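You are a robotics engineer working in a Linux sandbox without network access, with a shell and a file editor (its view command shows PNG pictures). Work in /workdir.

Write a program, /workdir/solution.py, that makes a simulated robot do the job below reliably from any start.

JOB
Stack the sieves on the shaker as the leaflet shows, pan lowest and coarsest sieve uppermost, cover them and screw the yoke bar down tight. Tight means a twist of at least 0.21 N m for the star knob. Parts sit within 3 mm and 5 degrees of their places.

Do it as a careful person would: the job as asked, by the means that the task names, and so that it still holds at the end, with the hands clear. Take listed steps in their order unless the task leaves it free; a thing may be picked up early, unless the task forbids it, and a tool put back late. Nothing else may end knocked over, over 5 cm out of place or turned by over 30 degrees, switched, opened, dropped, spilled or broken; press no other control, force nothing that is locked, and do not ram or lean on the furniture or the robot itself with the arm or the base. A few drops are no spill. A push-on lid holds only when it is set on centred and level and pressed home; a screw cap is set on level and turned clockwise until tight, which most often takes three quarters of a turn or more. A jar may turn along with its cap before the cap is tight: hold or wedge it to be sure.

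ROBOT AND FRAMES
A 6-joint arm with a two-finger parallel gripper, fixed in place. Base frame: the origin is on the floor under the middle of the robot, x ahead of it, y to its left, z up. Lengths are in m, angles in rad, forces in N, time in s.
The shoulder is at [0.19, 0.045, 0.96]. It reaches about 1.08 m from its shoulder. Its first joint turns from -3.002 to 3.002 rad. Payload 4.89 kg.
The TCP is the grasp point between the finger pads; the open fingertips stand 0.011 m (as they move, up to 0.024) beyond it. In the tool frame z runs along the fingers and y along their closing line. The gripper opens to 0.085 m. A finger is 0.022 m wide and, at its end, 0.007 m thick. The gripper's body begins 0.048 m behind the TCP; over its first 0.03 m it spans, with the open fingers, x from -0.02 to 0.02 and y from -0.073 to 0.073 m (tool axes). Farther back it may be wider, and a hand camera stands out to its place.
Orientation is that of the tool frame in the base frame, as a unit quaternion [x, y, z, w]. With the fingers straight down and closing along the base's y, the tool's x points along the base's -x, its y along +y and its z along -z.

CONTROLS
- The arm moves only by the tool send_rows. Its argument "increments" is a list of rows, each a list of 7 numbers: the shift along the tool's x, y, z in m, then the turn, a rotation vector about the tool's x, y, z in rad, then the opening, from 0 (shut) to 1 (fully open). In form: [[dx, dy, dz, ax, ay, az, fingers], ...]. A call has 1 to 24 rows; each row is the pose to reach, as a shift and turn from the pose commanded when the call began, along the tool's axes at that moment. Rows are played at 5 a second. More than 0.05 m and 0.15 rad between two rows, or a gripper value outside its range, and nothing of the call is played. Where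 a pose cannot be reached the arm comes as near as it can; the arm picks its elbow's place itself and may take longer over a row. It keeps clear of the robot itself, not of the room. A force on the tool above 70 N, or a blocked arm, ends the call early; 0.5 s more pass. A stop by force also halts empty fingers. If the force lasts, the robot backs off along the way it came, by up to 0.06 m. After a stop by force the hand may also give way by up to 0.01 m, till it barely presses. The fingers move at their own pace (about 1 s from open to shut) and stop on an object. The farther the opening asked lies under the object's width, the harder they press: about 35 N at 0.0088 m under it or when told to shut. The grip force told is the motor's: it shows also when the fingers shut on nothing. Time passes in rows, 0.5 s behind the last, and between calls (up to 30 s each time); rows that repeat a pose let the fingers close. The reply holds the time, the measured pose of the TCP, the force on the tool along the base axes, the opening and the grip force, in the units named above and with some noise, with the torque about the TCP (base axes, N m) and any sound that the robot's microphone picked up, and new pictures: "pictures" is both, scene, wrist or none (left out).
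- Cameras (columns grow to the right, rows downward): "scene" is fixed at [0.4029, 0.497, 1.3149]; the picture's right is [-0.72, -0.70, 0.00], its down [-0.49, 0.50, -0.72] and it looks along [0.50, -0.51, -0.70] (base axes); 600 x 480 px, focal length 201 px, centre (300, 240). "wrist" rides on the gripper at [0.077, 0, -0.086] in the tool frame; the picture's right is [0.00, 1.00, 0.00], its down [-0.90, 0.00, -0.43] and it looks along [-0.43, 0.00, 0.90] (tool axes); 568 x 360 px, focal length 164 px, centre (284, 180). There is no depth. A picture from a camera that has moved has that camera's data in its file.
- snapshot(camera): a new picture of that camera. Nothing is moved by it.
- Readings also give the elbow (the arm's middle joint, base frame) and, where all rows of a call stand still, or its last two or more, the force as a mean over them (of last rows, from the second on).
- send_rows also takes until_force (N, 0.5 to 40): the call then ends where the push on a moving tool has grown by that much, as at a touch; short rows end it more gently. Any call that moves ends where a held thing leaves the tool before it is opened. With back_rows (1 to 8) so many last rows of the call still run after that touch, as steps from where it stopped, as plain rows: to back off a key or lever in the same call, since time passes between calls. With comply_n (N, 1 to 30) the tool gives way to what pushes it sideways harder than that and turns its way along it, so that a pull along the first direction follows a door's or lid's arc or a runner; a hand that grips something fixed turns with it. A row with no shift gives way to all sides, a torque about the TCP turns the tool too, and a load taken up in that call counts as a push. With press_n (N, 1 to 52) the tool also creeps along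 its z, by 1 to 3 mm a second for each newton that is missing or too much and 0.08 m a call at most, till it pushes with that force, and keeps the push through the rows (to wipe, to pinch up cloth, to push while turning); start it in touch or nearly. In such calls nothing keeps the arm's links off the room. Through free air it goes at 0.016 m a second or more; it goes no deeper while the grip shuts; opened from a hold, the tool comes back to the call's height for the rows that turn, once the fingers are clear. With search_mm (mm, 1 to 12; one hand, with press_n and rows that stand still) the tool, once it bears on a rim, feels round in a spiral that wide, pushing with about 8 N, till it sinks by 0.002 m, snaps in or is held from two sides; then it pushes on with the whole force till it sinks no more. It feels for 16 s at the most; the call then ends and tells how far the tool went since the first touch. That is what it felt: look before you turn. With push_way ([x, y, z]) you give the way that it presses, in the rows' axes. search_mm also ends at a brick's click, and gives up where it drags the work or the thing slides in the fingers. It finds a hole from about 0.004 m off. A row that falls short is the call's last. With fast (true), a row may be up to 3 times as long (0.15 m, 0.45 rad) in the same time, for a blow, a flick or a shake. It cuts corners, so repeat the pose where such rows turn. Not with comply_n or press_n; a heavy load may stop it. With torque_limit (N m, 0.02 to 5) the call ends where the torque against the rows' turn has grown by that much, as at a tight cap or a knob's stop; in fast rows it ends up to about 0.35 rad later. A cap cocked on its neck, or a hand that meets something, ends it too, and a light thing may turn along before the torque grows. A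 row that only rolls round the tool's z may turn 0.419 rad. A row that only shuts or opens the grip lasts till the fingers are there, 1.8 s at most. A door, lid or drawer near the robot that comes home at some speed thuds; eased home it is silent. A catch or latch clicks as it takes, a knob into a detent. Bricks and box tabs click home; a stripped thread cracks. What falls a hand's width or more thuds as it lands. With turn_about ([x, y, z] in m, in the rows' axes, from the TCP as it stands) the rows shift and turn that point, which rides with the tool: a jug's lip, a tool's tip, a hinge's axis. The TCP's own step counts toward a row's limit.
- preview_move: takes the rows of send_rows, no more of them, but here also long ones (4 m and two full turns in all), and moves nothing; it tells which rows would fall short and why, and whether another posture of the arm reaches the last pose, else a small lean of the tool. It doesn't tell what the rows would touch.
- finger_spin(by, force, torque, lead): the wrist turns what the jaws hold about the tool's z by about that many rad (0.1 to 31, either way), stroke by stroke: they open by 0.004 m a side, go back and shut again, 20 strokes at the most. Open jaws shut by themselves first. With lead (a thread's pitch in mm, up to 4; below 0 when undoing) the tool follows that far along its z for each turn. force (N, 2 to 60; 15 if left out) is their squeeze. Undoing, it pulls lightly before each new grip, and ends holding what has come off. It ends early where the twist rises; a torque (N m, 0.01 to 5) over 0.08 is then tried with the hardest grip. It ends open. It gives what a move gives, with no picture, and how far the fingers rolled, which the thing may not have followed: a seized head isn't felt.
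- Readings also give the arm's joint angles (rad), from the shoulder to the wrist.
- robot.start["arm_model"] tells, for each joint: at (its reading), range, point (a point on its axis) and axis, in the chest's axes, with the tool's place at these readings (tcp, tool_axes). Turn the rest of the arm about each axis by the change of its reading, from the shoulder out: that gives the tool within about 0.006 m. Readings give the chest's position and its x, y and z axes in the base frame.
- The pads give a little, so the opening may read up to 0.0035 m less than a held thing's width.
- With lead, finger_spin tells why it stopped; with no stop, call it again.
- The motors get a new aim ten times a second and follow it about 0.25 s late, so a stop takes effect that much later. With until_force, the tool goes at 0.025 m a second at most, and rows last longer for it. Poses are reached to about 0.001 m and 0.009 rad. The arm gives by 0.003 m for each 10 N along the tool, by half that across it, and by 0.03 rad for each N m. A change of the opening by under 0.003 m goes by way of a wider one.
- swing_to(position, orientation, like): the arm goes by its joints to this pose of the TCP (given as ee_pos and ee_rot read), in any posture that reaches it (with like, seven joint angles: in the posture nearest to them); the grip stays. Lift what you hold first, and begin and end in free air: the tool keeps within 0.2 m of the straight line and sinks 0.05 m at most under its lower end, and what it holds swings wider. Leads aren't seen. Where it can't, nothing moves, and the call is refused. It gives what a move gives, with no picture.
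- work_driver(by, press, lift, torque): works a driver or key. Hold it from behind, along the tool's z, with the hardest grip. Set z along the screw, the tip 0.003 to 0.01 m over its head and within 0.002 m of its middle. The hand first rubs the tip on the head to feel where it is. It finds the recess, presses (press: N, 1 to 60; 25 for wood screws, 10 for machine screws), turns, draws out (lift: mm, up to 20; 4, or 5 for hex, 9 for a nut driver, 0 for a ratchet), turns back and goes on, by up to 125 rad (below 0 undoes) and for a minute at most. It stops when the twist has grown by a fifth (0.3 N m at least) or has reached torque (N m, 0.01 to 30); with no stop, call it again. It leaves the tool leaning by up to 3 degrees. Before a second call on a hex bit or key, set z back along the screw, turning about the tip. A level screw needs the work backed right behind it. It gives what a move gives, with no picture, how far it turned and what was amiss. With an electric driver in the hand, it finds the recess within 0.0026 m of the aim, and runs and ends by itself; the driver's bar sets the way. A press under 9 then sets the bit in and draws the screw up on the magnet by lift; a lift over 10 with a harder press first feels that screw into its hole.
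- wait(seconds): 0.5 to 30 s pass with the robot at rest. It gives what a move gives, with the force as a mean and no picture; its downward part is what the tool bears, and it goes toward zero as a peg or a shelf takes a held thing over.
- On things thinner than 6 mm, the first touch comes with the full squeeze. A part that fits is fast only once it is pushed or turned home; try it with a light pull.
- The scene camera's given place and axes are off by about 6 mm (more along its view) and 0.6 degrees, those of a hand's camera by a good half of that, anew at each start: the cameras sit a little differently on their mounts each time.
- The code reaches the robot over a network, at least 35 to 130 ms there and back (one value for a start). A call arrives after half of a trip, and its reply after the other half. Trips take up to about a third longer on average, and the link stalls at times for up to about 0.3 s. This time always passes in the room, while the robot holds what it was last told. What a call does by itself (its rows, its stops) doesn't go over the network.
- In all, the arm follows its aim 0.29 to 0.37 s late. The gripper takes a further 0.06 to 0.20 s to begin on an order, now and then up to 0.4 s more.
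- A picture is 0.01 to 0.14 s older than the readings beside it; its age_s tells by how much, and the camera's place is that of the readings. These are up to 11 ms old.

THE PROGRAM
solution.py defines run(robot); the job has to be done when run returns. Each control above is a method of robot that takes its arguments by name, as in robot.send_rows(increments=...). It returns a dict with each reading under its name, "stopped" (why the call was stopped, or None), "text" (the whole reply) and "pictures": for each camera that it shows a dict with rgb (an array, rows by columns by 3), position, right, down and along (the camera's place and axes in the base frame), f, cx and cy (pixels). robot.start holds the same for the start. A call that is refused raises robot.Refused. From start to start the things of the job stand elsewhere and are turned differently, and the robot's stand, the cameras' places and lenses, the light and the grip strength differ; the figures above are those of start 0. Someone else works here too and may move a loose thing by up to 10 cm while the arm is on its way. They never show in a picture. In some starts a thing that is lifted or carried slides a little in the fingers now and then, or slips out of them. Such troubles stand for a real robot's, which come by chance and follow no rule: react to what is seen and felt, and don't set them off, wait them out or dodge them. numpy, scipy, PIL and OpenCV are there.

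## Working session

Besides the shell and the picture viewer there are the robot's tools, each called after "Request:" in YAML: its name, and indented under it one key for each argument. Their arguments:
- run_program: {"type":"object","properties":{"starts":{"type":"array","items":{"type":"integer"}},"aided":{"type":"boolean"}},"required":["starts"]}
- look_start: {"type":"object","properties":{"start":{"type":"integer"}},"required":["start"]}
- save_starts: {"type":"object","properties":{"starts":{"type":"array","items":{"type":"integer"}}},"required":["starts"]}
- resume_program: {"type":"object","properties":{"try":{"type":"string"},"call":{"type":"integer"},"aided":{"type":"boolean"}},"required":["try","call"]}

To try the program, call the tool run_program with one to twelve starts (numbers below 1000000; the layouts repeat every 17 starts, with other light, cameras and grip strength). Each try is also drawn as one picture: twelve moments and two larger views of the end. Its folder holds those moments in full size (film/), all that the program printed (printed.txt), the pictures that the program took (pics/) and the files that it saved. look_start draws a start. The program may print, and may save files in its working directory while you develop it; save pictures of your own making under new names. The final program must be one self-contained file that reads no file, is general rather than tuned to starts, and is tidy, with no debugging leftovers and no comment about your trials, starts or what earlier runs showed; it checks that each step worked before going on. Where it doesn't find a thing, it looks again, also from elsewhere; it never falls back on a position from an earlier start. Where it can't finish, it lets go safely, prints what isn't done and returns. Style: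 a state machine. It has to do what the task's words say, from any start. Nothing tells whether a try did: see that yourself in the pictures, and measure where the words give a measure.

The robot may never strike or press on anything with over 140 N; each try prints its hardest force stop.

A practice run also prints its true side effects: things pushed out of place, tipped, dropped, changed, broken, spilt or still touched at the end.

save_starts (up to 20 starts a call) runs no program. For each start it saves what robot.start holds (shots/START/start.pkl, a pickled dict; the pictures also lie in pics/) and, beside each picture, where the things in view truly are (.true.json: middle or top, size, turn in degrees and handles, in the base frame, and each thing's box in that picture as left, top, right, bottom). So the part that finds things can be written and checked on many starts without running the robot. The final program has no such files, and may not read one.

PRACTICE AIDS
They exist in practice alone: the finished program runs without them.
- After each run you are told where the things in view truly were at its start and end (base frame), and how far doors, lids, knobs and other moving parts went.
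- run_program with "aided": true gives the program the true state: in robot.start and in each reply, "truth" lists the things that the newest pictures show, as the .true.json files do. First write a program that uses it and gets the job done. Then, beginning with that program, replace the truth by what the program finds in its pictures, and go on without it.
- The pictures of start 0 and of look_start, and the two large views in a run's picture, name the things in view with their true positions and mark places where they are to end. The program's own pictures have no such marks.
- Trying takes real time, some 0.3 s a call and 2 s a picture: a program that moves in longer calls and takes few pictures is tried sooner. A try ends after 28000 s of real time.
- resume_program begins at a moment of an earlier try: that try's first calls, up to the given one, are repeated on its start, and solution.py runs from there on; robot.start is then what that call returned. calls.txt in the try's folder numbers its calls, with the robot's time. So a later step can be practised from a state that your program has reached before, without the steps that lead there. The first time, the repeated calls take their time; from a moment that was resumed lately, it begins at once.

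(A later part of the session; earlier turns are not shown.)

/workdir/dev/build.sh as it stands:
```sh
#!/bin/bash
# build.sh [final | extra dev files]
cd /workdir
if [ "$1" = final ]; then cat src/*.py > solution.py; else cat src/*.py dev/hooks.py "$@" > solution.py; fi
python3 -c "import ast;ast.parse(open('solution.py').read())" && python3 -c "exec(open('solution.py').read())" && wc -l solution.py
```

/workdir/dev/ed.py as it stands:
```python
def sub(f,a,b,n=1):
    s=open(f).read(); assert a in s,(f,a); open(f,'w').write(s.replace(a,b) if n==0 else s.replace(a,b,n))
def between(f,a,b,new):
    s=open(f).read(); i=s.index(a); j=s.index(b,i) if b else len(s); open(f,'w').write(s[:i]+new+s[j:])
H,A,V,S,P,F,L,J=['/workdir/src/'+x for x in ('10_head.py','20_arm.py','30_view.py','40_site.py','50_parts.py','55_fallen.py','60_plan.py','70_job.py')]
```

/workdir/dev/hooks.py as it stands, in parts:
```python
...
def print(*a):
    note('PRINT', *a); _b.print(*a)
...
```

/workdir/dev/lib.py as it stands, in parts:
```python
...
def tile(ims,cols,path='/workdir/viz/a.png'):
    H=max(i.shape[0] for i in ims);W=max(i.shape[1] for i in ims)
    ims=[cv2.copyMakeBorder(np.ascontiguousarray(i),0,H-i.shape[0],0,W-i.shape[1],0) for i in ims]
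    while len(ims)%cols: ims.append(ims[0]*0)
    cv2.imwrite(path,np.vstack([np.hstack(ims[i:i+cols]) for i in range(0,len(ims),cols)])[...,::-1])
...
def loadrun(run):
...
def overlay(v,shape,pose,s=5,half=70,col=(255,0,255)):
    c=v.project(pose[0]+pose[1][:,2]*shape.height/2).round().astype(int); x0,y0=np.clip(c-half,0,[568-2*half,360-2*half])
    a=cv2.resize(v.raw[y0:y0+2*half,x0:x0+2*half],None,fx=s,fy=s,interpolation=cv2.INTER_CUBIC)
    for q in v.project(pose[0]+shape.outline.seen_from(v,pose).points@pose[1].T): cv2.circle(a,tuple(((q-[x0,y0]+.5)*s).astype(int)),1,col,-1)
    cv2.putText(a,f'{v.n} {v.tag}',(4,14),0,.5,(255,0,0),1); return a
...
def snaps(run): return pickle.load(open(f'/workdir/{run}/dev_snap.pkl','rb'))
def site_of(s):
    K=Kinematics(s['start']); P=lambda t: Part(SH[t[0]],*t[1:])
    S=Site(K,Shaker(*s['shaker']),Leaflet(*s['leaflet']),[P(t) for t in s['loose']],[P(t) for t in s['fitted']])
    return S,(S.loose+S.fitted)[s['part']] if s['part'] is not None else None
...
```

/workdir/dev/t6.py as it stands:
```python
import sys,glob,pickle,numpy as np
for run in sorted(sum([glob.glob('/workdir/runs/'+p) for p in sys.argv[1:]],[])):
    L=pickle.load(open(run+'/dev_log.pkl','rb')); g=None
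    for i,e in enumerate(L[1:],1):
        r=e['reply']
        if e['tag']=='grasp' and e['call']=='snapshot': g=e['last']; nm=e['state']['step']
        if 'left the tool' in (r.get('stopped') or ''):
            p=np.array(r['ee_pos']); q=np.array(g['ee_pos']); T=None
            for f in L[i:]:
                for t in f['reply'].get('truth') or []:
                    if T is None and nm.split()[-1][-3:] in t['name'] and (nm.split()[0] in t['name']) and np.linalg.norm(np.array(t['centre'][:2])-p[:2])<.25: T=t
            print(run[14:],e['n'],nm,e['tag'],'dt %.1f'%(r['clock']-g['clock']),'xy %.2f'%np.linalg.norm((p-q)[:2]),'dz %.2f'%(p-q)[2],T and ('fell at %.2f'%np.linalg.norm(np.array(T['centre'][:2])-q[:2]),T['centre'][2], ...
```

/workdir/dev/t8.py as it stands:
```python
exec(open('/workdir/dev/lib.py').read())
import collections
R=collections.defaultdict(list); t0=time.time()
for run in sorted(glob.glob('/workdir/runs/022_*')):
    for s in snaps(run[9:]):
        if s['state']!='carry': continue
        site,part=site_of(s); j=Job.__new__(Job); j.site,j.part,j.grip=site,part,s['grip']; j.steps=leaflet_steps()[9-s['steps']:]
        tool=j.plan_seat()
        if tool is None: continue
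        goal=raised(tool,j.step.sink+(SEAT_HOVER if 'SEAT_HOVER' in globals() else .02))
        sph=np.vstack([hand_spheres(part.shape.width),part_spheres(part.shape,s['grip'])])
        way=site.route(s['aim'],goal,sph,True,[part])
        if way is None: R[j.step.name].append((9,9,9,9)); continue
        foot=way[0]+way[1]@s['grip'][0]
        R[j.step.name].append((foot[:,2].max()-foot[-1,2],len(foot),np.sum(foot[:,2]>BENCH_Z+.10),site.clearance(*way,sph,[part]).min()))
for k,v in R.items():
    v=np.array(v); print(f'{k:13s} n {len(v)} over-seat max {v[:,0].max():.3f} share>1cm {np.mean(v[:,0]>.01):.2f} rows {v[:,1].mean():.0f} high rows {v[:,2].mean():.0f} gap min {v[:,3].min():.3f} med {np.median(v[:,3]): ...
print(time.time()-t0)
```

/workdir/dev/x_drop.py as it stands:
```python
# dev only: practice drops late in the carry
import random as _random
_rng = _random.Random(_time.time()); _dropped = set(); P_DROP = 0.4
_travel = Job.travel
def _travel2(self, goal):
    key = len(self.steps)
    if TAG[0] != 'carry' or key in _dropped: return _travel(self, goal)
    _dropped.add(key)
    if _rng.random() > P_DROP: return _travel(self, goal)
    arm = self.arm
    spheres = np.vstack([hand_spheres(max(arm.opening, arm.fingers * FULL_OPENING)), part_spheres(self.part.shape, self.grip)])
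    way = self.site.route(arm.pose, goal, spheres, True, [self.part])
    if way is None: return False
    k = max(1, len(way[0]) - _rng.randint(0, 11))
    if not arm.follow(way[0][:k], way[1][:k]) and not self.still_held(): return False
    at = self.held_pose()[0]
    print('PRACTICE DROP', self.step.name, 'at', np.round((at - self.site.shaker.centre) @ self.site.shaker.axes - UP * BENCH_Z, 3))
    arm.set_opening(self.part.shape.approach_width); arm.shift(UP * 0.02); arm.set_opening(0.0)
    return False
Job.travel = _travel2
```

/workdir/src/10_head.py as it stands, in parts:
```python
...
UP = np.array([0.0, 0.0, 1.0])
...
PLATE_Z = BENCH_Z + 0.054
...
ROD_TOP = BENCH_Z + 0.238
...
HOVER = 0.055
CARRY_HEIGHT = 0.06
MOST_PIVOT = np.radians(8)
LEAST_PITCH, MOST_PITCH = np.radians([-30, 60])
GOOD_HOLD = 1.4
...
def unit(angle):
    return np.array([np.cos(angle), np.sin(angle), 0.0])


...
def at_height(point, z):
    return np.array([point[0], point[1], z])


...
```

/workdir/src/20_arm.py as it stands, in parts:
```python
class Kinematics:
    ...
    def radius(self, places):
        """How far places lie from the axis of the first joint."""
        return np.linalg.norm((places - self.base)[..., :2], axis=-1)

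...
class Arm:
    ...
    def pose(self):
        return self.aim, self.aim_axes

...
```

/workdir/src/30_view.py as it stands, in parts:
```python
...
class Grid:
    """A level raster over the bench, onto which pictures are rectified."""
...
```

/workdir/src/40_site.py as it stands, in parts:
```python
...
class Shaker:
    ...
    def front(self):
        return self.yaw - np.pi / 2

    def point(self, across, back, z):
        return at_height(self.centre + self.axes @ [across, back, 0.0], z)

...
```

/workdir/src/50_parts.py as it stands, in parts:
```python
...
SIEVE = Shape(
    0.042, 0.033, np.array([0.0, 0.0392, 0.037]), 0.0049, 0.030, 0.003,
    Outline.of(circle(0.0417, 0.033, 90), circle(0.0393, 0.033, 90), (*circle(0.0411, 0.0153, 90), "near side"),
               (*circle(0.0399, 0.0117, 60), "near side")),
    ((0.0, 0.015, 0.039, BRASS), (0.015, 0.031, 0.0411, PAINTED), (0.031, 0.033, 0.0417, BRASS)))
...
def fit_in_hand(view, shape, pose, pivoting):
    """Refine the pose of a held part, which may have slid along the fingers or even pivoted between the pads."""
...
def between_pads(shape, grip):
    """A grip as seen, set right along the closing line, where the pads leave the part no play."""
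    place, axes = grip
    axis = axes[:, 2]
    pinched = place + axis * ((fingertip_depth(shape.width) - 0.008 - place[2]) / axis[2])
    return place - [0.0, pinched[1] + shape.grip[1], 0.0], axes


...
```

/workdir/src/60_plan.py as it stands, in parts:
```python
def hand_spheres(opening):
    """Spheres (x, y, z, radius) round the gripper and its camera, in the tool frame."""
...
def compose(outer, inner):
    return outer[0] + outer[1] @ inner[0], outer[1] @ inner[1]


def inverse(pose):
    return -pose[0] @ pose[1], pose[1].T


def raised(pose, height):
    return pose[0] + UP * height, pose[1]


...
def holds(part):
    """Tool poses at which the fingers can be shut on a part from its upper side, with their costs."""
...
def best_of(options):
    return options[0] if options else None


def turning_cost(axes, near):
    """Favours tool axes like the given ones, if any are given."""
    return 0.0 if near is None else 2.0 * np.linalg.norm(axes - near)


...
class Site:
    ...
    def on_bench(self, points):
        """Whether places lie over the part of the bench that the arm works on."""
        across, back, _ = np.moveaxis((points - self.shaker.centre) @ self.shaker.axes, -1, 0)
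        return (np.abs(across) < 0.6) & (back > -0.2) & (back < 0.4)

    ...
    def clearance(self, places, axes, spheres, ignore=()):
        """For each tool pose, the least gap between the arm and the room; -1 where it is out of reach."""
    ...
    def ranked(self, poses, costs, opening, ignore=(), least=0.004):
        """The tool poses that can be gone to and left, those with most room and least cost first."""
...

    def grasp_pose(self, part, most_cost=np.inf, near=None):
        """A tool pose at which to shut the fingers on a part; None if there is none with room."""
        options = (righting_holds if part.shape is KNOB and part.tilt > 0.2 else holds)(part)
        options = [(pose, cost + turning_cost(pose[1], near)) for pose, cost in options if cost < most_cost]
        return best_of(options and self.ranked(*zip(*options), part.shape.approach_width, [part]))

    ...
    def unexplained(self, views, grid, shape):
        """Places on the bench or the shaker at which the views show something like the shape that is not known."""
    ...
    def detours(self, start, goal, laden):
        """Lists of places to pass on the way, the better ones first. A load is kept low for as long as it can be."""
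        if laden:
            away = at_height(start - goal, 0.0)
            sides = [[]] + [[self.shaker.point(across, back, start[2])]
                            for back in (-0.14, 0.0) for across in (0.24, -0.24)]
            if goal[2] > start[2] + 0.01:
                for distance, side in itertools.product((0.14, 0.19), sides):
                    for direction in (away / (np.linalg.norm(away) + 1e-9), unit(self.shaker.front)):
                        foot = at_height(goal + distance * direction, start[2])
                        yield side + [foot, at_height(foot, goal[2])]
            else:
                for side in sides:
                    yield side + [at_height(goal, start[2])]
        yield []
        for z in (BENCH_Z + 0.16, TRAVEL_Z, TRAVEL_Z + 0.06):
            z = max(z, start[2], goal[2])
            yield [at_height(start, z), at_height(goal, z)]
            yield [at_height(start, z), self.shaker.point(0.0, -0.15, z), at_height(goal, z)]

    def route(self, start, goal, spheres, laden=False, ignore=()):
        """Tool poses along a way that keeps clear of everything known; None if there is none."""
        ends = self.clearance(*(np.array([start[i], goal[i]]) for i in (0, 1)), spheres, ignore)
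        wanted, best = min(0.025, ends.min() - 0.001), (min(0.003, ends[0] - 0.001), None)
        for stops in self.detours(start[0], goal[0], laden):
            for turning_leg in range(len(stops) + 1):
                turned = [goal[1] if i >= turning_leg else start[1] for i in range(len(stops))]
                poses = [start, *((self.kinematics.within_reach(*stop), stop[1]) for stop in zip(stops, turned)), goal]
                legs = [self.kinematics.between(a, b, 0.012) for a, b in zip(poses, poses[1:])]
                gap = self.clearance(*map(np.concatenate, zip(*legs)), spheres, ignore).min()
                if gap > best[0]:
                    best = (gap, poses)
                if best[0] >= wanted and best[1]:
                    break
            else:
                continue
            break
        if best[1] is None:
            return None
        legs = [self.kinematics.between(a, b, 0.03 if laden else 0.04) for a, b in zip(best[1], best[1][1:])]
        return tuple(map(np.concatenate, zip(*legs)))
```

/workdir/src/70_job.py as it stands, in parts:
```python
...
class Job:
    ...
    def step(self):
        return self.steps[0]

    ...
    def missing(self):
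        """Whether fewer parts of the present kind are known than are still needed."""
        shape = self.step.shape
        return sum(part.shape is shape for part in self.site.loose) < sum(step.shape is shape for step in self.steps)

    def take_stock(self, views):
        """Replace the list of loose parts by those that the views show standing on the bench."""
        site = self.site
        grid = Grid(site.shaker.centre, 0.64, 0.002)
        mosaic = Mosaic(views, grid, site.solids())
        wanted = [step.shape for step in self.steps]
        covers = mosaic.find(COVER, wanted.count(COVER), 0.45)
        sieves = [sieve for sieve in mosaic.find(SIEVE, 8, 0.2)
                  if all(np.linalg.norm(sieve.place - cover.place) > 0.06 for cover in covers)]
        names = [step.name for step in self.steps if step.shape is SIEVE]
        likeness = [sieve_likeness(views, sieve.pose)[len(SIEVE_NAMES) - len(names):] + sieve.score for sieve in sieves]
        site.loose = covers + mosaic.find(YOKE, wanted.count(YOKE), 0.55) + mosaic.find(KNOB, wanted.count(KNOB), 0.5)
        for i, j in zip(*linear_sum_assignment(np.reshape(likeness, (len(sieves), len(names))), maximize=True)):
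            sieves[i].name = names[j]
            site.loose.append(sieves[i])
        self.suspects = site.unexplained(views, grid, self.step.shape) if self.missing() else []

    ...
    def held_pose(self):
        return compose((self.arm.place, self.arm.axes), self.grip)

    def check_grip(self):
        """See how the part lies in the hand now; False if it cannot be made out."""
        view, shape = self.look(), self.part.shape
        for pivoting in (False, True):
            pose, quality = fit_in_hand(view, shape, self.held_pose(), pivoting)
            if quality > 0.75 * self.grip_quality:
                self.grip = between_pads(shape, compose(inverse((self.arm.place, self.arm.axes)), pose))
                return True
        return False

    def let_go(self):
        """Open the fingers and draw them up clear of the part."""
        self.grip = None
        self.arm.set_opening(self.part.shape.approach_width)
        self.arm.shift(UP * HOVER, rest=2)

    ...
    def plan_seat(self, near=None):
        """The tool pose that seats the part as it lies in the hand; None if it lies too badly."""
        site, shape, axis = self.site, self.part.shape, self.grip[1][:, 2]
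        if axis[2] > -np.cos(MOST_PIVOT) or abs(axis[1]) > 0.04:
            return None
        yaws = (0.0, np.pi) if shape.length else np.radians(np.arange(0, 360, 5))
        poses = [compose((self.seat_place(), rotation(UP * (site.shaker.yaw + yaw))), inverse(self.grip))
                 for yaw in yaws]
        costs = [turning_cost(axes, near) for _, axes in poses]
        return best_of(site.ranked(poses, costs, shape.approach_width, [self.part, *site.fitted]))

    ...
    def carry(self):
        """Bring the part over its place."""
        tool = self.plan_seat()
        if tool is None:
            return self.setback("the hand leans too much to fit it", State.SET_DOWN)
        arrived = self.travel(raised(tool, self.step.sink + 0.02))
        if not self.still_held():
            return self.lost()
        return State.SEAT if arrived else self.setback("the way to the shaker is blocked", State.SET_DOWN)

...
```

```bash
cd /workdir && cat > /tmp/e.py <<'E'
exec(open('/workdir/dev/ed.py').read())
sub(J,'''        costs = [turning_cost(axes, near) for _, axes in poses]
        return best_of(site.ranked(''','''        if near is None:
            costs = 3.0 * (site.entry_room([raised(pose, self.step.sink + SEAT_HOVER) for pose in poses]) < 0.015)
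        else:
            costs = [turning_cost(axes, near) for _, axes in poses]
        return best_of(site.ranked(''')
sub(J,'"""The tool pose that seats the part as it lies in the hand; None if it lies too badly."""','''"""The tool pose that seats the part as it lies in the hand; None if it lies too badly.

        The hand is turned as near as can be to the given axes, or else so that it can come in low from the front.
        """''')
sub(J,'raised(tool, self.step.sink + 0.02))','raised(tool, self.step.sink + SEAT_HOVER))')
sub(H,'CARRY_HEIGHT = 0.06\n','CARRY_HEIGHT = 0.06\nSEAT_HOVER = 0.02\n')
sub(L,'    def grasp_pose(self','''    def entry_room(self, poses):
        """For tool poses over the shaker, the least gap on the level way to them from the front."""
        places, axes = (np.array([pose[i] for pose in poses]) for i in (0, 1))
        return np.min([self.clearance(places + distance * unit(self.shaker.front), axes, hand_spheres(0.03))
                       for distance in np.arange(0.0, 0.13, 0.02)], axis=0)

    def grasp_pose(self''')
sub(L,'min(0.025, ends.min() - 0.001)','min(0.025, 0.8 * ends.min())')
E
python3 /tmp/e.py; python3 dev/t8.py
```

```text
pan           n 14 over-seat max 0.000 share>1cm 0.00 rows 37 high rows 0 gap min 0.011 med 0.012
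dust sieve    n 12 over-seat max 0.000 share>1cm 0.00 rows 37 high rows 10 gap min 0.012 med 0.012
sand sieve    n 13 over-seat max 0.000 share>1cm 0.00 rows 45 high rows 13 gap min 0.010 med 0.012
grit sieve    n 12 over-seat max 0.000 share>1cm 0.00 rows 38 high rows 13 gap min 0.012 med 0.012
gravel sieve  n 13 over-seat max 0.000 share>1cm 0.00 rows 29 high rows 16 gap min 0.010 med 0.012
cover         n 15 over-seat max 0.000 share>1cm 0.00 rows 27 high rows 14 gap min 0.011 med 0.012
yoke bar      n 12 over-seat max 0.000 share>1cm 0.00 rows 43 high rows 16 gap min 0.020 med 0.020
star knob     n 24 over-seat max 0.000 share>1cm 0.00 rows 34 high rows 16 gap min 0.020 med 0.020
9.751131057739258
```

View /workdir/runs/025_start6/film.png

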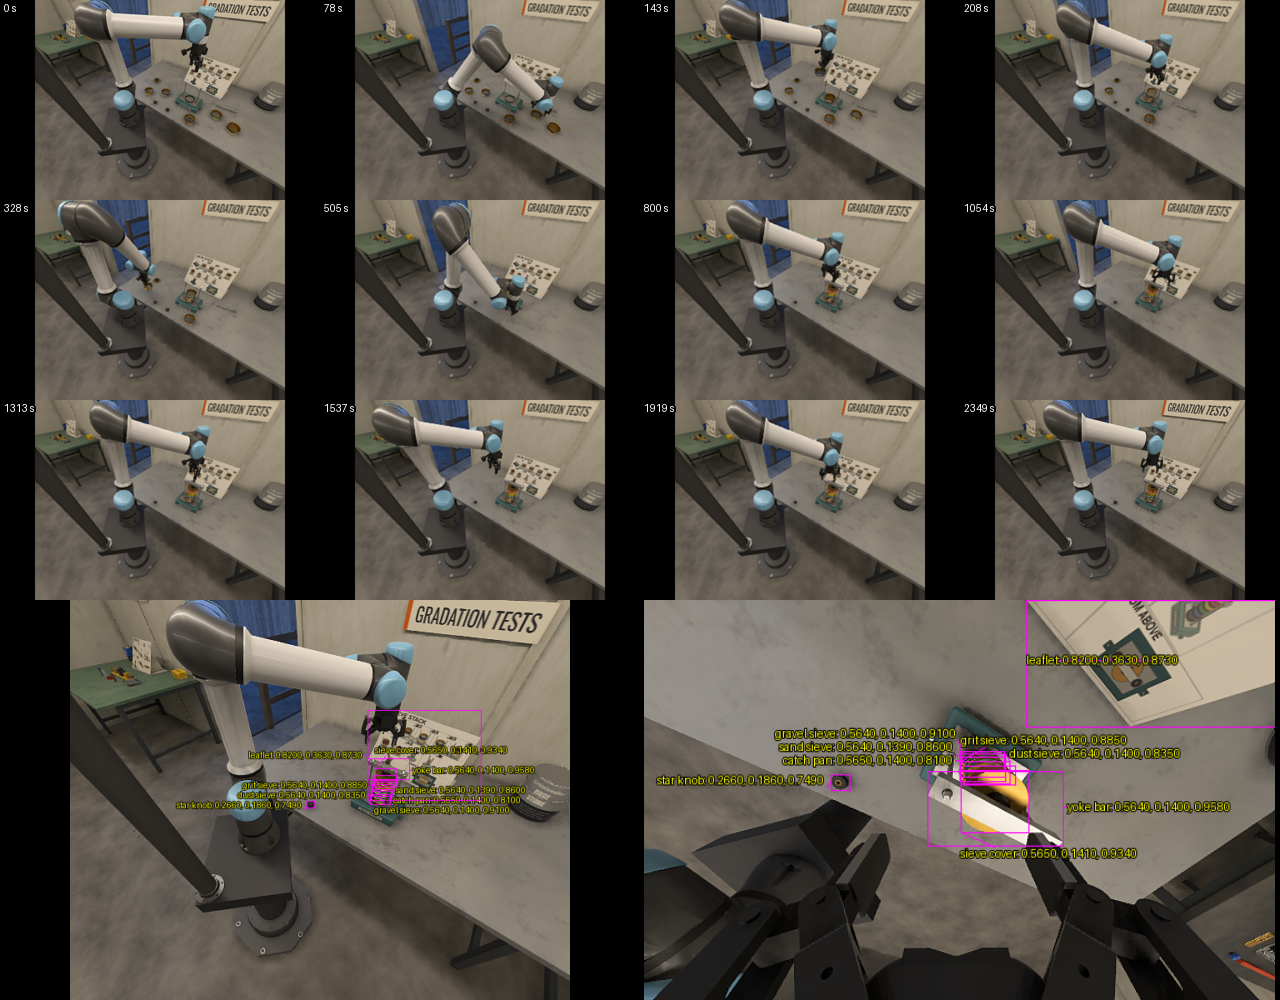

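```bash
cd /workdir && cat > /tmp/e.py <<'E'
exec(open('/workdir/dev/ed.py').read())
between(L,'        if laden:\n            away','        yield []\n','''        shaker, low = self.shaker, start[2]
        ways_round = [[]] + [[shaker.point(across, back, low)] for back in (-0.14, 0.0) for across in (0.24, -0.24)]
        if laden and goal[2] > low + 0.01:
            feet = [at_height(goal + distance * unit(shaker.front), low) for distance in (0.14, 0.19)]
            if goal[2] > ROD_TOP + 0.03:
                side = np.sign((start - shaker.centre) @ shaker.axes[:, 0])
                feet = [shaker.point(side * across, 0.0, low) for across in (0.18, 0.24)] + feet
            for foot, way in itertools.product(feet, ways_round):
                yield way + [foot, at_height(foot, goal[2])]
        elif laden:
            for way in ways_round:
                yield way + [at_height(goal, low)]
''')
sub(L,'yield [at_height(start, z), self.shaker.point(0.0, -0.15, z)','yield [at_height(start, z), shaker.point(0.0, -0.15, z)')
E
python3 /tmp/e.py; python3 dev/t8.py; dev/build.sh dev/x_drop.py
```

```text
pan           n 14 over-seat max 0.000 share>1cm 0.00 rows 37 high rows 0 gap min 0.011 med 0.012
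dust sieve    n 12 over-seat max 0.000 share>1cm 0.00 rows 37 high rows 10 gap min 0.012 med 0.012
sand sieve    n 13 over-seat max 0.000 share>1cm 0.00 rows 45 high rows 13 gap min 0.010 med 0.012
grit sieve    n 12 over-seat max 0.000 share>1cm 0.00 rows 38 high rows 13 gap min 0.012 med 0.012
gravel sieve  n 13 over-seat max 0.000 share>1cm 0.00 rows 29 high rows 16 gap min 0.012 med 0.012
cover         n 15 over-seat max 0.000 share>1cm 0.00 rows 27 high rows 14 gap min 0.011 med 0.012
yoke bar      n 12 over-seat max 0.000 share>1cm 0.00 rows 31 high rows 21 gap min 0.019 med 0.020
star knob     n 24 over-seat max 0.000 share>1cm 0.00 rows 28 high rows 18 gap min 0.018 med 0.020
6.397027015686035
2006 solution.py
```

Request:
run_program:
  starts: [7,8,9,10,11,12,13,14]
  aided: true

```text
start 7: the program ran to its end; ended at 984 s after 287 calls; force stops 0; side effects: none; picture: runs/026_start7/film.png
truly, at the start (base frame, m): catch pan middle [0.848, -0.201, 0.757], turned 41.0 degrees; dust sieve middle [0.507, 0.343, 0.757], turned -42.0 degrees; sand sieve middle [0.863, -0.018, 0.757], turned 47.0 degrees; grit sieve middle [0.33, 0.271, 0.757], turned -53.0 degrees; gravel sieve middle [0.744, -0.095, 0.757], turned 100.0 degrees; sieve cover middle [0.47, 0.212, 0.755], turned -54.0 degrees; yoke bar middle [1.0, -0.094, 0.748], turned -142.0 degrees; star knob middle [0.562, 0.148, 0.749], turned 29.0 degrees; star knob middle [0.411, 0.424, 0.749], turned -90.0 degrees
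truly, at the end (base frame, m): catch pan middle [0.706, 0.14, 0.81], turned -179.0 degrees; dust sieve middle [0.705, 0.141, 0.835], turned 54.0 degrees; sand sieve middle [0.705, 0.141, 0.86], turned -140.0 degrees; grit sieve middle [0.706, 0.14, 0.885], turned -145.0 degrees; gravel sieve middle [0.706, 0.14, 0.91], turned 84.0 degrees; sieve cover middle [0.706, 0.14, 0.934], turned -84.0 degrees; yoke bar middle [0.705, 0.14, 0.958], turned 135.0 degrees; star knob middle [0.75, 0.096, 0.975], turned -22.0 degrees; star knob middle [0.662, 0.184, 0.975], turned -148.0 degrees; leaflet middle [0.834, 0.445, 0.873], turned -45.0 degrees
yoke bar: the hand leans too much to fit it
PRACTICE DROP star knob at [0.044 0.    0.258]
star knob: it slipped out of the fingers
star knob: it does not sit in its place

start 8: the program ran to its end; ended at 920 s after 275 calls; force stops 0; side effects: none; picture: runs/026_start8/film.png
truly, at the start (base frame, m): catch pan middle [0.601, -0.056, 0.757], turned 32.0 degrees; dust sieve middle [0.509, 0.36, 0.757], turned 8.0 degrees; sand sieve middle [0.802, 0.047, 0.757], turned 95.0 degrees; grit sieve middle [0.209, 0.335, 0.757], turned -42.0 degrees; gravel sieve middle [0.951, -0.027, 0.757], turned 22.0 degrees; sieve cover middle [0.334, 0.269, 0.755], turned 116.0 degrees; yoke bar middle [0.805, -0.17, 0.748], turned -61.0 degrees; star knob middle [0.518, 0.026, 0.749], turned -57.0 degrees; star knob middle [0.396, 0.453, 0.749], turned -5.0 degrees
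truly, at the end (base frame, m): catch pan middle [0.565, 0.14, 0.81], turned 84.0 degrees; dust sieve middle [0.565, 0.14, 0.835], turned 114.0 degrees; sand sieve middle [0.565, 0.14, 0.86], turned -141.0 degrees; grit sieve middle [0.565, 0.139, 0.885], turned -154.0 degrees; gravel sieve middle [0.564, 0.139, 0.91], turned -40.0 degrees; sieve cover middle [0.565, 0.14, 0.934], turned 81.0 degrees; yoke bar middle [0.564, 0.141, 0.958], turned -45.0 degrees; star knob middle [0.608, 0.096, 0.975], turned -123.0 degrees; star knob middle [0.52, 0.184, 0.975], turned -59.0 degrees; leaflet middle [0.83, 0.355, 0.873], turned -39.0 degrees
PRACTICE DROP pan at [ 0.008 -0.138  0.061]
pan: it slipped out of the fingers
pan: it lies badly in the fingers
PRACTICE DROP cover at [0.    0.001 0.206]
cover: it slipped out of the fingers
yoke bar: it slipped out of the fingers

start 9: the program ran to its end; ended at 1011 s after 307 calls; force stops 0; side effects: none; picture: runs/026_start9/film.png
truly, at the start (base frame, m): catch pan middle [0.574, 0.06, 0.757], turned 34.0 degrees; dust sieve middle [0.481, 0.43, 0.757], turned 60.0 degrees; sand sieve middle [0.764, 0.009, 0.757], turned 96.0 degrees; grit sieve middle [0.369, 0.558, 0.757], turned -111.0 degrees; gravel sieve middle [0.858, -0.117, 0.757], turned -68.0 degrees; sieve cover middle [0.387, 0.284, 0.755], turned -162.0 degrees; yoke bar middle [1.001, 0.045, 0.748], turned -93.0 degrees; star knob middle [0.589, 0.406, 0.749], turned 42.0 degrees; star knob middle [0.281, 0.326, 0.749], turned -152.0 degrees
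truly, at the end (base frame, m): catch pan middle [0.6, 0.246, 0.81], turned 125.0 degrees; dust sieve middle [0.601, 0.247, 0.835], turned -151.0 degrees; sand sieve middle [0.601, 0.247, 0.86], turned -131.0 degrees; grit sieve middle [0.6, 0.247, 0.885], turned 142.0 degrees; gravel sieve middle [0.6, 0.247, 0.91], turned -94.0 degrees; sieve cover middle [0.599, 0.247, 0.934], turned 158.0 degrees; yoke bar middle [0.6, 0.245, 0.958], turned -45.0 degrees; star knob middle [0.643, 0.202, 0.975], turned 52.0 degrees; star knob middle [0.556, 0.29, 0.975], turned 162.0 degrees; leaflet middle [0.844, 0.356, 0.873], turned -49.0 degrees
PRACTICE DROP dust sieve at [0.001 0.    0.109]
dust sieve: it slipped out of the fingers
dust sieve: it does not sit in its place
yoke bar: the hand leans too much to fit it
star knob: the hand leans too much to fit it

start 10: the program ran to its end; ended at 1579 s after 641 calls; force stops 0; side effects: none; picture: runs/026_start10/film.png
truly, at the start (base frame, m): catch pan middle [1.045, -0.116, 0.757], turned -109.0 degrees; dust sieve middle [0.675, 0.534, 0.757], turned -56.0 degrees; sand sieve middle [0.585, 0.064, 0.757], turned 9.0 degrees; grit sieve middle [0.457, 0.409, 0.757], turned -139.0 degrees; gravel sieve middle [0.768, -0.031, 0.757], turned 70.0 degrees; sieve cover middle [0.503, 0.259, 0.755], turned 91.0 degrees; yoke bar middle [0.943, 0.062, 0.748], turned 147.0 degrees; star knob middle [0.712, 0.368, 0.749], turned -21.0 degrees; star knob middle [0.537, 0.492, 0.749], turned 18.0 degrees
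truly, at the end (base frame, m): catch pan middle [0.741, 0.175, 0.81], turned 19.0 degrees; dust sieve middle [0.737, 0.172, 0.84], turned 35.0 degrees; sand sieve middle [0.585, 0.064, 0.757], turned 9.0 degrees; grit sieve middle [0.457, 0.409, 0.757], turned -139.0 degrees; gravel sieve middle [0.768, -0.031, 0.757], turned 70.0 degrees; sieve cover middle [0.503, 0.259, 0.755], turned 91.0 degrees; yoke bar middle [0.943, 0.062, 0.748], turned 147.0 degrees; star knob middle [0.712, 0.368, 0.749], turned -21.0 degrees; star knob middle [0.537, 0.492, 0.749], turned 18.0 degrees; leaflet middle [0.939, 0.371, 0.873], turned -53.0 degrees
pan: the hand leans too much to fit it
PRACTICE DROP dust sieve at [ 0.001 -0.002  0.107]
dust sieve: it slipped out of the fingers
dust sieve: it does not sit in its place
dust sieve: there is no room to take hold of it
dust sieve: it is not where it was
dust sieve: it is not where it was
dust sieve: it is not where it was
dust sieve: it is not where it was
dust sieve: it is not where it was
dust sieve: it is not where it was
dust sieve: it is not where it was
dust sieve: it is not where it was
dust sieve: it is not where it was
dust sieve: it is not where it was
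dust sieve: it is not where it was
dust sieve: it is not where it was
Cannot go on: it is not where it was
Not done: fit the dust sieve, fit the sand sieve, fit the grit sieve, fit the gravel sieve, fit the cover, fit the yoke bar, fit the star knob, fit the star knob

start 11: the program ran to its end; ended at 1103 s after 337 calls; force stops 0; side effects: none; picture: runs/026_start11/film.png
truly, at the start (base frame, m): catch pan middle [0.896, -0.215, 0.757], turned 89.0 degrees; dust sieve middle [0.586, 0.403, 0.757], turned 17.0 degrees; sand sieve middle [0.891, 0.147, 0.757], turned 24.0 degrees; grit sieve middle [0.371, 0.403, 0.757], turned -130.0 degrees; gravel sieve middle [0.59, 0.015, 0.757], turned -147.0 degrees; sieve cover middle [0.478, 0.297, 0.755], turned -120.0 degrees; yoke bar middle [0.866, -0.071, 0.748], turned -155.0 degrees; star knob middle [0.79, 0.291, 0.749], turned -160.0 degrees; star knob middle [0.487, 0.533, 0.749], turned -166.0 degrees
truly, at the end (base frame, m): catch pan middle [0.67, 0.175, 0.81], turned -132.0 degrees; dust sieve middle [0.67, 0.175, 0.835], turned -51.0 degrees; sand sieve middle [0.67, 0.176, 0.86], turned 147.0 degrees; grit sieve middle [0.67, 0.175, 0.885], turned 131.0 degrees; gravel sieve middle [0.67, 0.175, 0.91], turned 88.0 degrees; sieve cover middle [0.669, 0.175, 0.934], turned 141.0 degrees; yoke bar middle [0.67, 0.176, 0.958], turned 135.0 degrees; star knob middle [0.714, 0.132, 0.975], turned 170.0 degrees; star knob middle [0.626, 0.219, 0.975], turned 155.0 degrees; leaflet middle [0.963, 0.341, 0.873], turned -43.0 degrees
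PRACTICE DROP dust sieve at [ 0.001 -0.     0.106]
dust sieve: it slipped out of the fingers
dust sieve: it does not sit in its place
gravel sieve: it slipped out of the fingers
cover: it slipped out of the fingers
star knob: the hand leans too much to fit it
star knob: it slipped out of the fingers
star knob: the hand leans too much to fit it

start 12: the program ran to its end; ended at 1096 s after 352 calls; force stops 0; side effects: none; picture: runs/026_start12/film.png
truly, at the start (base frame, m): catch pan middle [0.849, -0.281, 0.757], turned -156.0 degrees; dust sieve middle [0.572, -0.018, 0.757], turned -74.0 degrees; sand sieve middle [0.872, -0.046, 0.757], turned -75.0 degrees; grit sieve middle [0.434, 0.403, 0.757], turned -30.0 degrees; gravel sieve middle [0.741, -0.154, 0.757], turned 133.0 degrees; sieve cover middle [0.413, 0.2, 0.755], turned 145.0 degrees; yoke bar middle [0.944, -0.176, 0.748], turned 174.0 degrees; star knob middle [0.499, 0.325, 0.749], turned 10.0 degrees; star knob middle [0.642, 0.303, 0.749], turned -175.0 degrees
truly, at the end (base frame, m): catch pan middle [0.67, 0.105, 0.81], turned -176.0 degrees; dust sieve middle [0.67, 0.105, 0.835], turned 26.0 degrees; sand sieve middle [0.67, 0.105, 0.86], turned 43.0 degrees; grit sieve middle [0.67, 0.105, 0.885], turned 99.0 degrees; gravel sieve middle [0.67, 0.105, 0.91], turned 114.0 degrees; sieve cover middle [0.671, 0.105, 0.934], turned 116.0 degrees; yoke bar middle [0.67, 0.105, 0.958], turned 135.0 degrees; star knob middle [0.626, 0.149, 0.975], turned -34.0 degrees; star knob middle [0.714, 0.061, 0.975], turned 130.0 degrees; leaflet middle [0.965, 0.264, 0.873], turned -40.0 degrees
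PRACTICE DROP pan at [ 0.001 -0.085  0.082]
pan: it slipped out of the fingers
PRACTICE DROP grit sieve at [-0.    -0.131  0.157]
grit sieve: it slipped out of the fingers
star knob: the hand leans too much to fit it
PRACTICE DROP star knob at [ 0.045 -0.     0.258]
star knob: it slipped out of the fingers
star knob: it does not sit in its place

start 13: the program ran to its end; ended at 981 s after 426 calls; force stops 0; side effects: none; picture: runs/026_start13/film.png
truly, at the start (base frame, m): catch pan middle [0.76, -0.105, 0.757], turned 115.0 degrees; dust sieve middle [0.399, 0.374, 0.757], turned -161.0 degrees; sand sieve middle [0.624, -0.038, 0.757], turned 98.0 degrees; grit sieve middle [0.472, 0.535, 0.757], turned -35.0 degrees; gravel sieve middle [0.484, 0.007, 0.757], turned 165.0 degrees; sieve cover middle [0.266, 0.315, 0.755], turned 112.0 degrees; yoke bar middle [0.824, 0.043, 0.748], turned -32.0 degrees; star knob middle [0.27, 0.519, 0.749], turned 141.0 degrees; star knob middle [0.311, 0.468, 0.749], turned 125.0 degrees
truly, at the end (base frame, m): catch pan middle [0.529, 0.176, 0.81], turned -108.0 degrees; dust sieve middle [0.529, 0.177, 0.835], turned -6.0 degrees; sand sieve middle [0.53, 0.177, 0.86], turned -133.0 degrees; grit sieve middle [0.487, 0.128, 0.826], turned -180.0 degrees; gravel sieve middle [0.484, 0.008, 0.757], turned 166.0 degrees; sieve cover middle [0.266, 0.315, 0.755], turned 112.0 degrees; yoke bar middle [0.824, 0.043, 0.748], turned -32.0 degrees; star knob middle [0.27, 0.519, 0.749], turned 141.0 degrees; star knob middle [0.311, 0.468, 0.749], turned 125.0 degrees; leaflet middle [0.779, 0.408, 0.873], turned -54.0 degrees
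dust sieve: it slipped out of the fingers
dust sieve: it slipped out of the fingers
PRACTICE DROP grit sieve at [ 0.001 -0.062  0.157]
grit sieve: it slipped out of the fingers
grit sieve: it does not sit in its place
grit sieve: there is no room to take hold of it
grit sieve: there is no room to take hold of it
grit sieve: there is no room to take hold of it
grit sieve: there is no room to take hold of it
grit sieve: there is no room to take hold of it
grit sieve: there is no room to take hold of it
grit sieve: there is no room to take hold of it
grit sieve: there is no room to take hold of it
grit sieve: there is no room to take hold of it
grit sieve: there is no room to take hold of it
grit sieve: this is another sieve
grit sieve: there is no room to take hold of it
grit sieve: there is no room to take hold of it
Cannot go on: there is no room to take hold of it
Not done: fit the grit sieve, fit the gravel sieve, fit the cover, fit the yoke bar, fit the star knob, fit the star knob

start 14: the program ran to its end; ended at 2167 s after 876 calls; force stops 0; side effects: sieve on the floor; sieve was dropped, not set down; sieve was dropped, not set down; picture: runs/026_start14/film.png
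truly, at the start (base frame, m): catch pan middle [0.773, -0.239, 0.757], turned -147.0 degrees; dust sieve middle [0.29, 0.252, 0.757], turned 3.0 degrees; sand sieve middle [0.821, 0.024, 0.757], turned 140.0 degrees; grit sieve middle [0.492, -0.006, 0.757], turned -149.0 degrees; gravel sieve middle [0.976, -0.24, 0.757], turned -99.0 degrees; sieve cover middle [0.618, -0.128, 0.755], turned 17.0 degrees; yoke bar middle [0.893, -0.112, 0.748], turned -144.0 degrees; star knob middle [0.534, 0.213, 0.749], turned 96.0 degrees; star knob middle [0.401, 0.297, 0.749], turned 123.0 degrees
truly, at the end (base frame, m): catch pan middle [0.635, 0.069, 0.81], turned 2.0 degrees; dust sieve middle [0.635, 0.069, 0.835], turned 95.0 degrees; sand sieve middle [0.635, 0.07, 0.86], turned -19.0 degrees; grit sieve middle [0.635, 0.07, 0.885], turned 26.0 degrees; sieve cover middle [0.618, -0.128, 0.755], turned 17.0 degrees; yoke bar middle [0.893, -0.112, 0.748], turned -144.0 degrees; star knob middle [0.534, 0.213, 0.749], turned 96.0 degrees; star knob middle [0.401, 0.297, 0.749], turned 123.0 degrees; leaflet middle [0.824, 0.329, 0.873], turned -50.0 degrees
PRACTICE DROP grit sieve at [ 0.001 -0.139  0.124]
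grit sieve: it slipped out of the fingers
grit sieve: it slipped out of the fingers
PRACTICE DROP gravel sieve at [ 0.    -0.086  0.181]
gravel sieve: it slipped out of the fingers
gravel sieve: it is not where it was
gravel sieve: it is not where it was
gravel sieve: it is not where it was
gravel sieve: it is not where it was
gravel sieve: it is not where it was
gravel sieve: it is not where it was
gravel sieve: it is not where it was
gravel sieve: it is not where it was
gravel sieve: it is not where it was
gravel sieve: it is not where it was
gravel sieve: it is not where it was
gravel sieve: it is not where it was
gravel sieve: it is not where it was
gravel sieve: it is not where it was
Cannot go on: it is not where it was
Not done: fit the gravel sieve, fit the cover, fit the yoke bar, fit the star knob, fit the star knob
```

```bash
cd /workdir; for r in 10 13; do grep -A9 "PRACTICE DROP" runs/026_start$r/dev_log.txt | tail -0; grep -h "locate" runs/026_start$r/dev_log.txt | cut -c1-220 | head -4; done; grep -h locate runs/026_start{7,9,11,12}/dev_log.txt runs/025_start{27,34,6}/dev_log.txt | cut -c50-220 | head -9; grep -B12 -A3 "lies badly" runs/026_start8/dev_log.txt | cut -c1-200
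cat > dev/t7.py <<'E'
exec(open('/workdir/dev/lib.py').read())
ims=[]
for run in ('runs/026_start10','runs/026_start13'):
    s=[s for s in snaps(run) if s['state']=='approach' and s['part'] is not None and not site_of(s)[1].standing][0]
    site,part=site_of(s); print(run,s['n'],(part.middle-site.shaker.centre)@site.shaker.axes,part.axes[:,2]@site.shaker.axes)
    H=list(holds(part)); print(len(H))
    if H:
        pl,ax=(np.array([p[0][i] for p in H]) for i in (0,1))
        offs=[0.0]+[sh*HOVER*w for sh in (.33,.67,1) for w in (UP,-ax[:,:,2])]
        G=np.array([site.clearance(pl+o,ax,hand_spheres(.03),[part]) for o in offs]); i=np.argmax(G.min(0)); print(G[:,i],H[i][1],G[0].max())
    L,V,_,_=loadrun(run); V=[v for v in V if v.n<=s['n']][-3:]
    ims+=[overlay(v,SIEVE,part.pose,s=2,half=100) for v in V]
tile(ims,3)
E
python3 dev/t7.py
```

```text
 100 t= 230.3     locate from [0.7378 0.1722 0.8355] score 0.715 middle [0.7378 0.1722 0.8355] axis [0.3668 0.2300 0.9014] truth dust sieve d=[0.0008 0.0002 -0.0045] tilt 23
 133 t= 315.0     locate from [1.3534 0.0331 0.7565] score 0.000 middle [1.3421 -0.0349 0.7748] axis [-0.3706 0.5272 0.7647] truth yoke bar d=[0.3991 -0.0969 0.0183] tilt 0
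 143 t= 338.1     locate from [1.3414 0.1391 0.7565] score 0.000 middle [1.3490 0.0711 0.7800] axis [-0.6951 0.3132 -0.6471] truth yoke bar d=[0.4060 0.0091 0.0235] tilt 0
 177 t= 426.6     locate from [1.3534 0.0331 0.7565] score 0.000 middle [1.3563 -0.0254 0.7795] axis [-0.6951 0.3132 -0.6471] truth yoke bar d=[0.4133 -0.0874 0.0230] tilt 0
 151 t= 332.8     locate from [0.5281 0.1719 0.8855] score 0.675 middle [0.4888 0.1307 0.8308] axis [0.6877 0.6831 -0.2459] truth grit sieve d=[0.0018 0.0027 0.0048] tilt 79
50] score 0.636 middle [0.7380 0.1063 0.9750] axis [-0.1043 0.2107 0.9720] truth star knob d=[-0.0010 -0.0007 -0.0020] tilt 17
55] score 0.692 middle [0.5982 0.2438 0.8355] axis [0.2457 0.2591 0.9341] truth dust sieve d=[0.0012 0.0008 -0.0035] tilt 18
55] score 0.669 middle [0.6649 0.1730 0.8363] axis [0.4345 0.2530 0.8644] truth dust sieve d=[0.0009 0.0010 -0.0037] tilt 30
65] score 0.711 middle [0.5910 0.0237 0.7971] axis [0.6365 0.6272 0.4489] truth catch pan d=[-0.0070 -0.0063 0.0021] tilt 11
50] score 0.493 middle [0.7044 0.0729 0.9771] axis [-0.0907 0.2318 0.9685] truth star knob d=[-0.0006 0.0009 -0.0009] tilt 18
05] score 0.722 middle [0.7399 0.1796 0.8652] axis [-0.2528 -0.1306 0.9587] truth sand sieve d=[0.0009 0.0006 -0.0018] tilt 14
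52] score 0.729 middle [0.7399 0.1796 0.8652] axis [-0.2445 -0.0550 0.9681] truth sand sieve d=[0.0009 0.0006 -0.0018] tilt 14
55] score 0.207 middle [1.3384 0.0043 0.7733] axis [-0.3922 0.5202 -0.7587] truth yoke bar d=[0.3954 -0.0567 0.0178] tilt 0
55] score 0.526 middle [0.5028 0.2589 0.7555] axis [-0.0317 0.0283 0.9991] truth sieve cover d=[-0.0002 -0.0001 0.0005] tilt 0
  42 t= 107.7 PRINT PRACTICE DROP pan at [0.0080 -0.1380 0.0610]
  47 t= 114.8 PRINT pan: it slipped out of the fingers
  47 t= 114.8 == approach pan
  50 t= 119.5     fit 2 q 0.983 [0.4111 0.0098 0.7400] moved(tool) [0.0000 0.0006 0.0000] rot [0.0, 0.0, 0.0] truth catch pan d=[0.0001 -0.0002 -0.0005] tilt 0
  53 t= 123.8     fit 2 q 0.888 [0.4111 0.0098 0.7400] moved(tool) [0.0000 -0.0000 -0.0000] rot [0.0, 0.0, 0.0] truth catch pan d=[0.0001 -0.0002 -0.0005] tilt 0
  53 t= 123.8 == grasp pan
  57 t= 129.7     fit 2 q 0.903 [0.4117 0.0095 0.7400] moved(tool) [-0.0006 -0.0002 0.0000] rot [0.0, 0.0, 0.0] truth catch pan d=[-0.0003 -0.0005 -0.0005] tilt 0
  58 t= 132.0 == carry pan
  60 t= 139.5 == seat pan
  61 t= 139.5     fit 2 q 0.669 [0.5645 0.1400 0.8215] moved(tool) [-0.0000 0.0001 0.0006] rot [0.0, 0.0, 0.0] truth catch pan d=[0.0005 -0.0000 -0.0010] tilt 0
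  61 t= 139.5     fit 4 q 0.630 [0.5643 0.1402 0.8217] moved(tool) [-0.0003 0.0001 0.0005] rot [0.0, -0.6, -0.0] truth catch pan d=[0.0003 0.0002 -0.0008] tilt 0
  61 t= 139.5     grip False slid [0.0, 0.0, 0.0] [-0.6, -39.2, 36.8] [-0.1, 0.0] truth catch pan d=[0.0006 0.0000 -0.0003] tilt 0
  61 t= 139.5 PRINT pan: it lies badly in the fingers
  61 t= 139.5 == set_down pan
  65 t= 154.3     send_rows {'until_force': 3.0} stopped: stopped in row 4: touch sound: None [0.5709 -0.0866 0.7772] 0.004 [-0.4, -0.6, -0.4] [-0.01, 0.04, 0.0] 
  67 t= 157.4 == approach pan
runs/026_start10 100 [-0.0005 -0.0047  0.8355] [0.097  0.422  0.9014]
287
[0.0026 0.0031 0.0053 0.0097 0.0126 0.021  0.0164] 2.6695509980922614 0.0045660516593226536
runs/026_start13 151 [ 0.0034 -0.061   0.8308] [ 0.0031  0.9693 -0.2459]
0
```

View /workdir/viz/a.png

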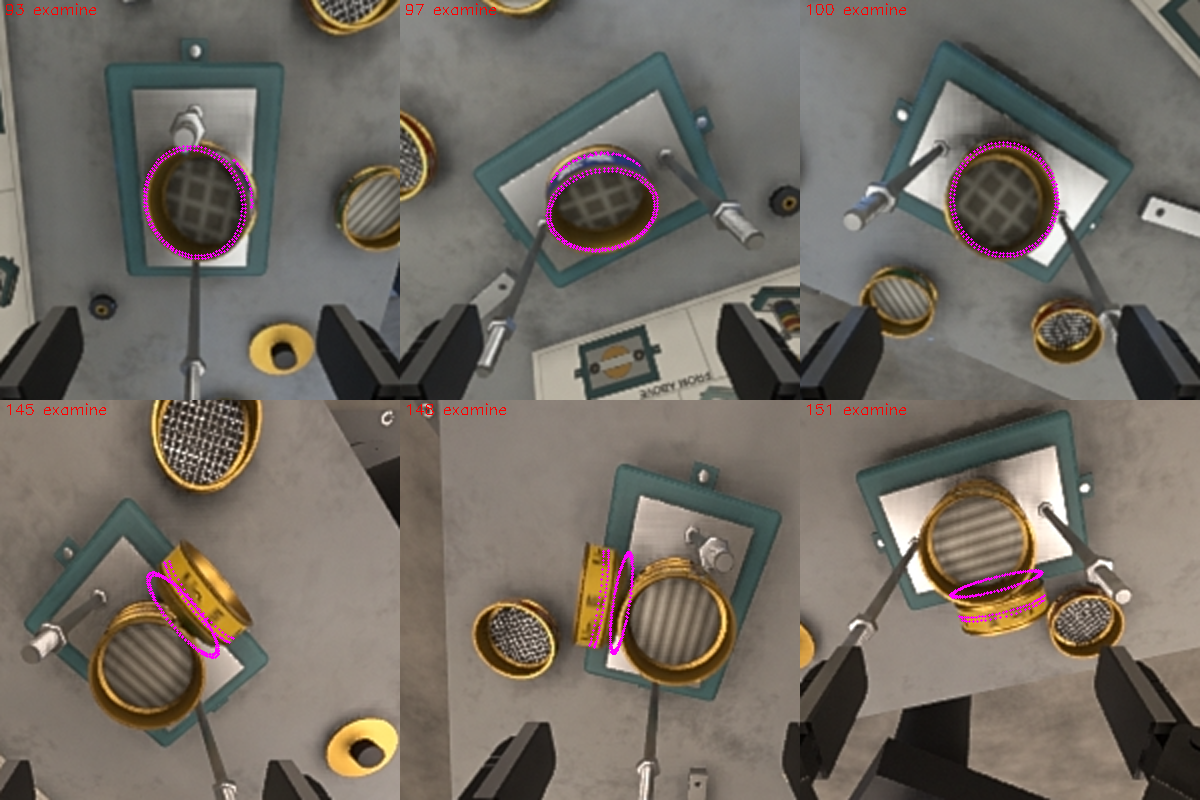

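```bash
cd /workdir && grep -n "PRINT\|sound: [^N]" runs/026_start14/dev_log.txt | cut -c1-220 | head -9; python3 dev/t6.py '026*' | cut -c1-110; grep -h "   grip" -B2 runs/02[2456]*/dev_log.txt | grep "fit 4" | cut -c1-170 | head
cat > /tmp/e.py <<'E'
exec(open('/workdir/dev/ed.py').read())
sub(L,'''        return best_of(options and self.ranked(*zip(*options), part.shape.approach_width, [part]))''','''        least = 0.004 if part.standing else 0.001
        return best_of(options and self.ranked(*zip(*options), part.shape.approach_width, [part], least))''')
sub(L,'return (np.abs(across) < 0.6) & (back > -0.2) & (back < 0.4)','return (np.abs(across) < 0.6) & (back > -0.2) & (back < 0.4) & (self.kinematics.radius(points) < 1.08)')
sub(J,'''        grid = Grid(site.shaker.centre, 0.64, 0.002)
''','''        grid = Grid(site.shaker.centre, 0.64, 0.002)
        perched = [part.middle for part in site.loose if part.place[2] > PLATE_Z]
''')
sub(J,'self.suspects = site.unexplained(views, grid, self.step.shape) if self.missing() else []','self.suspects = site.unexplained(views, grid, self.step.shape) + perched if self.missing() else []')
between(J,'''        for pivoting in (False, True):''','''    def let_go''','''        pose, quality = fit_in_hand(view, shape, self.held_pose(), pivoting=False)
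        if quality < 0.75 * self.grip_quality:
            pose, quality = max((pose, quality + 0.05), fit_in_hand(view, shape, self.held_pose(), pivoting=True),
                                key=lambda fit: fit[1])
        if quality < 0.6 * self.grip_quality:
            return False
        self.grip = between_pads(shape, compose(inverse((self.arm.place, self.arm.axes)), pose))
        return True

''')
E
python3 /tmp/e.py
```

```text
59:  99 t= 235.9 PRINT PRACTICE DROP grit sieve at [0.0010 -0.1390 0.1240]
60: 104 t= 243.3 PRINT grit sieve: it slipped out of the fingers
67: 117 t= 264.7 PRINT grit sieve: it slipped out of the fingers
93: 171 t= 390.8 PRINT PRACTICE DROP gravel sieve at [0.0000 -0.0860 0.1810]
94: 176 t= 398.4 PRINT gravel sieve: it slipped out of the fingers
97: 179 t= 404.7 PRINT gravel sieve: it is not where it was
106: 232 t= 537.2 PRINT gravel sieve: it is not where it was
116: 288 t= 679.8 PRINT gravel sieve: it is not where it was
126: 345 t= 826.0 PRINT gravel sieve: it is not where it was
026_start11 174 gravel sieve carry dt 6.1 xy 0.03 dz 0.09 ('fell at 0.03', 0.757, 0)
026_start11 208 cover carry dt 10.5 xy 0.24 dz 0.21 ('fell at 0.24', 0.755, 0)
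026_start11 257 star knob set_down dt 5.9 xy 0.16 dz 0.06 ('fell at 0.05', 0.749, 0)
026_start13 61 dust sieve carry dt 7.4 xy 0.31 dz 0.06 ('fell at 0.25', 0.757, 0)
026_start13 74 dust sieve grasp dt 2.4 xy 0.00 dz 0.06 ('fell at 0.03', 0.757, 0)
026_start14 115 grit sieve grasp dt 2.8 xy 0.00 dz 0.06 ('fell at 0.02', 0.757, 0)
026_start8 189 yoke bar grasp dt 2.5 xy 0.00 dz 0.06 ('fell at 0.01', 0.748, 0)
 159 t= 344.2     fit 4 q 0.865 [0.6705 0.0334 0.8466] moved(tool) [-0.0007 0.0003 -0.0003] rot [0.0, 0.2, 0.0] truth dust sieve d=[0.0005 0.0004 0.0001] tilt 0
 171 t= 393.6     fit 4 q 0.689 [0.6353 0.1409 0.9957] moved(tool) [0.0004 0.0002 0.0008] rot [0.0, 0.0, -0.0] truth yoke bar d=[0.0003 -0.0001 -0.0003] tilt 0
  72 t= 175.2     fit 4 q 0.651 [0.5291 0.1800 0.8472] moved(tool) [0.0017 0.0013 -0.0010] rot [0.0, 0.6, 0.0] truth dust sieve d=[0.0001 0.0020 0.0007] tilt 0
 200 t= 435.9     fit 4 q 0.794 [0.5326 0.1764 0.9968] moved(tool) [-0.0012 0.0007 0.0007] rot [0.0, -0.6, 0.0] truth yoke bar d=[0.0006 0.0004 -0.0002] tilt 0
 282 t= 632.9     fit 4 q 0.810 [0.7406 0.1763 0.9471] moved(tool) [0.0010 -0.0001 -0.0005] rot [0.0, -0.6, -0.0] truth sieve cover d=[-0.0004 0.0003 0.0006] tilt 0
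  75 t= 182.3     fit 4 q 0.909 [0.6721 0.0317 0.8424] moved(tool) [-0.0016 0.0005 0.0043] rot [-0.0, -0.1, -0.0] truth dust sieve d=[0.0011 -0.0003 -0.0001] tilt 0
 139 t= 305.0     fit 4 q 0.820 [0.6348 0.1414 0.8906] moved(tool) [0.0009 0.0008 0.0070] rot [-0.0, 0.4, 0.0] truth grit sieve d=[-0.0002 0.0004 0.0001] tilt 0
  55 t= 132.1     fit 4 q 0.758 [0.7407 0.1731 0.8206] moved(tool) [0.0009 -0.0001 0.0006] rot [-0.0, 0.3, -0.0] truth catch pan d=[0.0007 0.0001 -0.0009] tilt 0
  42 t= 107.9     fit 4 q 0.727 [0.6691 0.1749 0.8212] moved(tool) [-0.0019 0.0002 0.0009] rot [-0.0, -0.5, 0.0] truth catch pan d=[-0.0009 0.0009 -0.0003] tilt 0
 139 t= 338.1     fit 4 q 0.752 [0.6674 0.1755 0.8722] moved(tool) [-0.0013 0.0003 0.0008] rot [-0.0, 0.0, 0.0] truth sand sieve d=[-0.0006 0.0005 -0.0003] tilt 0
```

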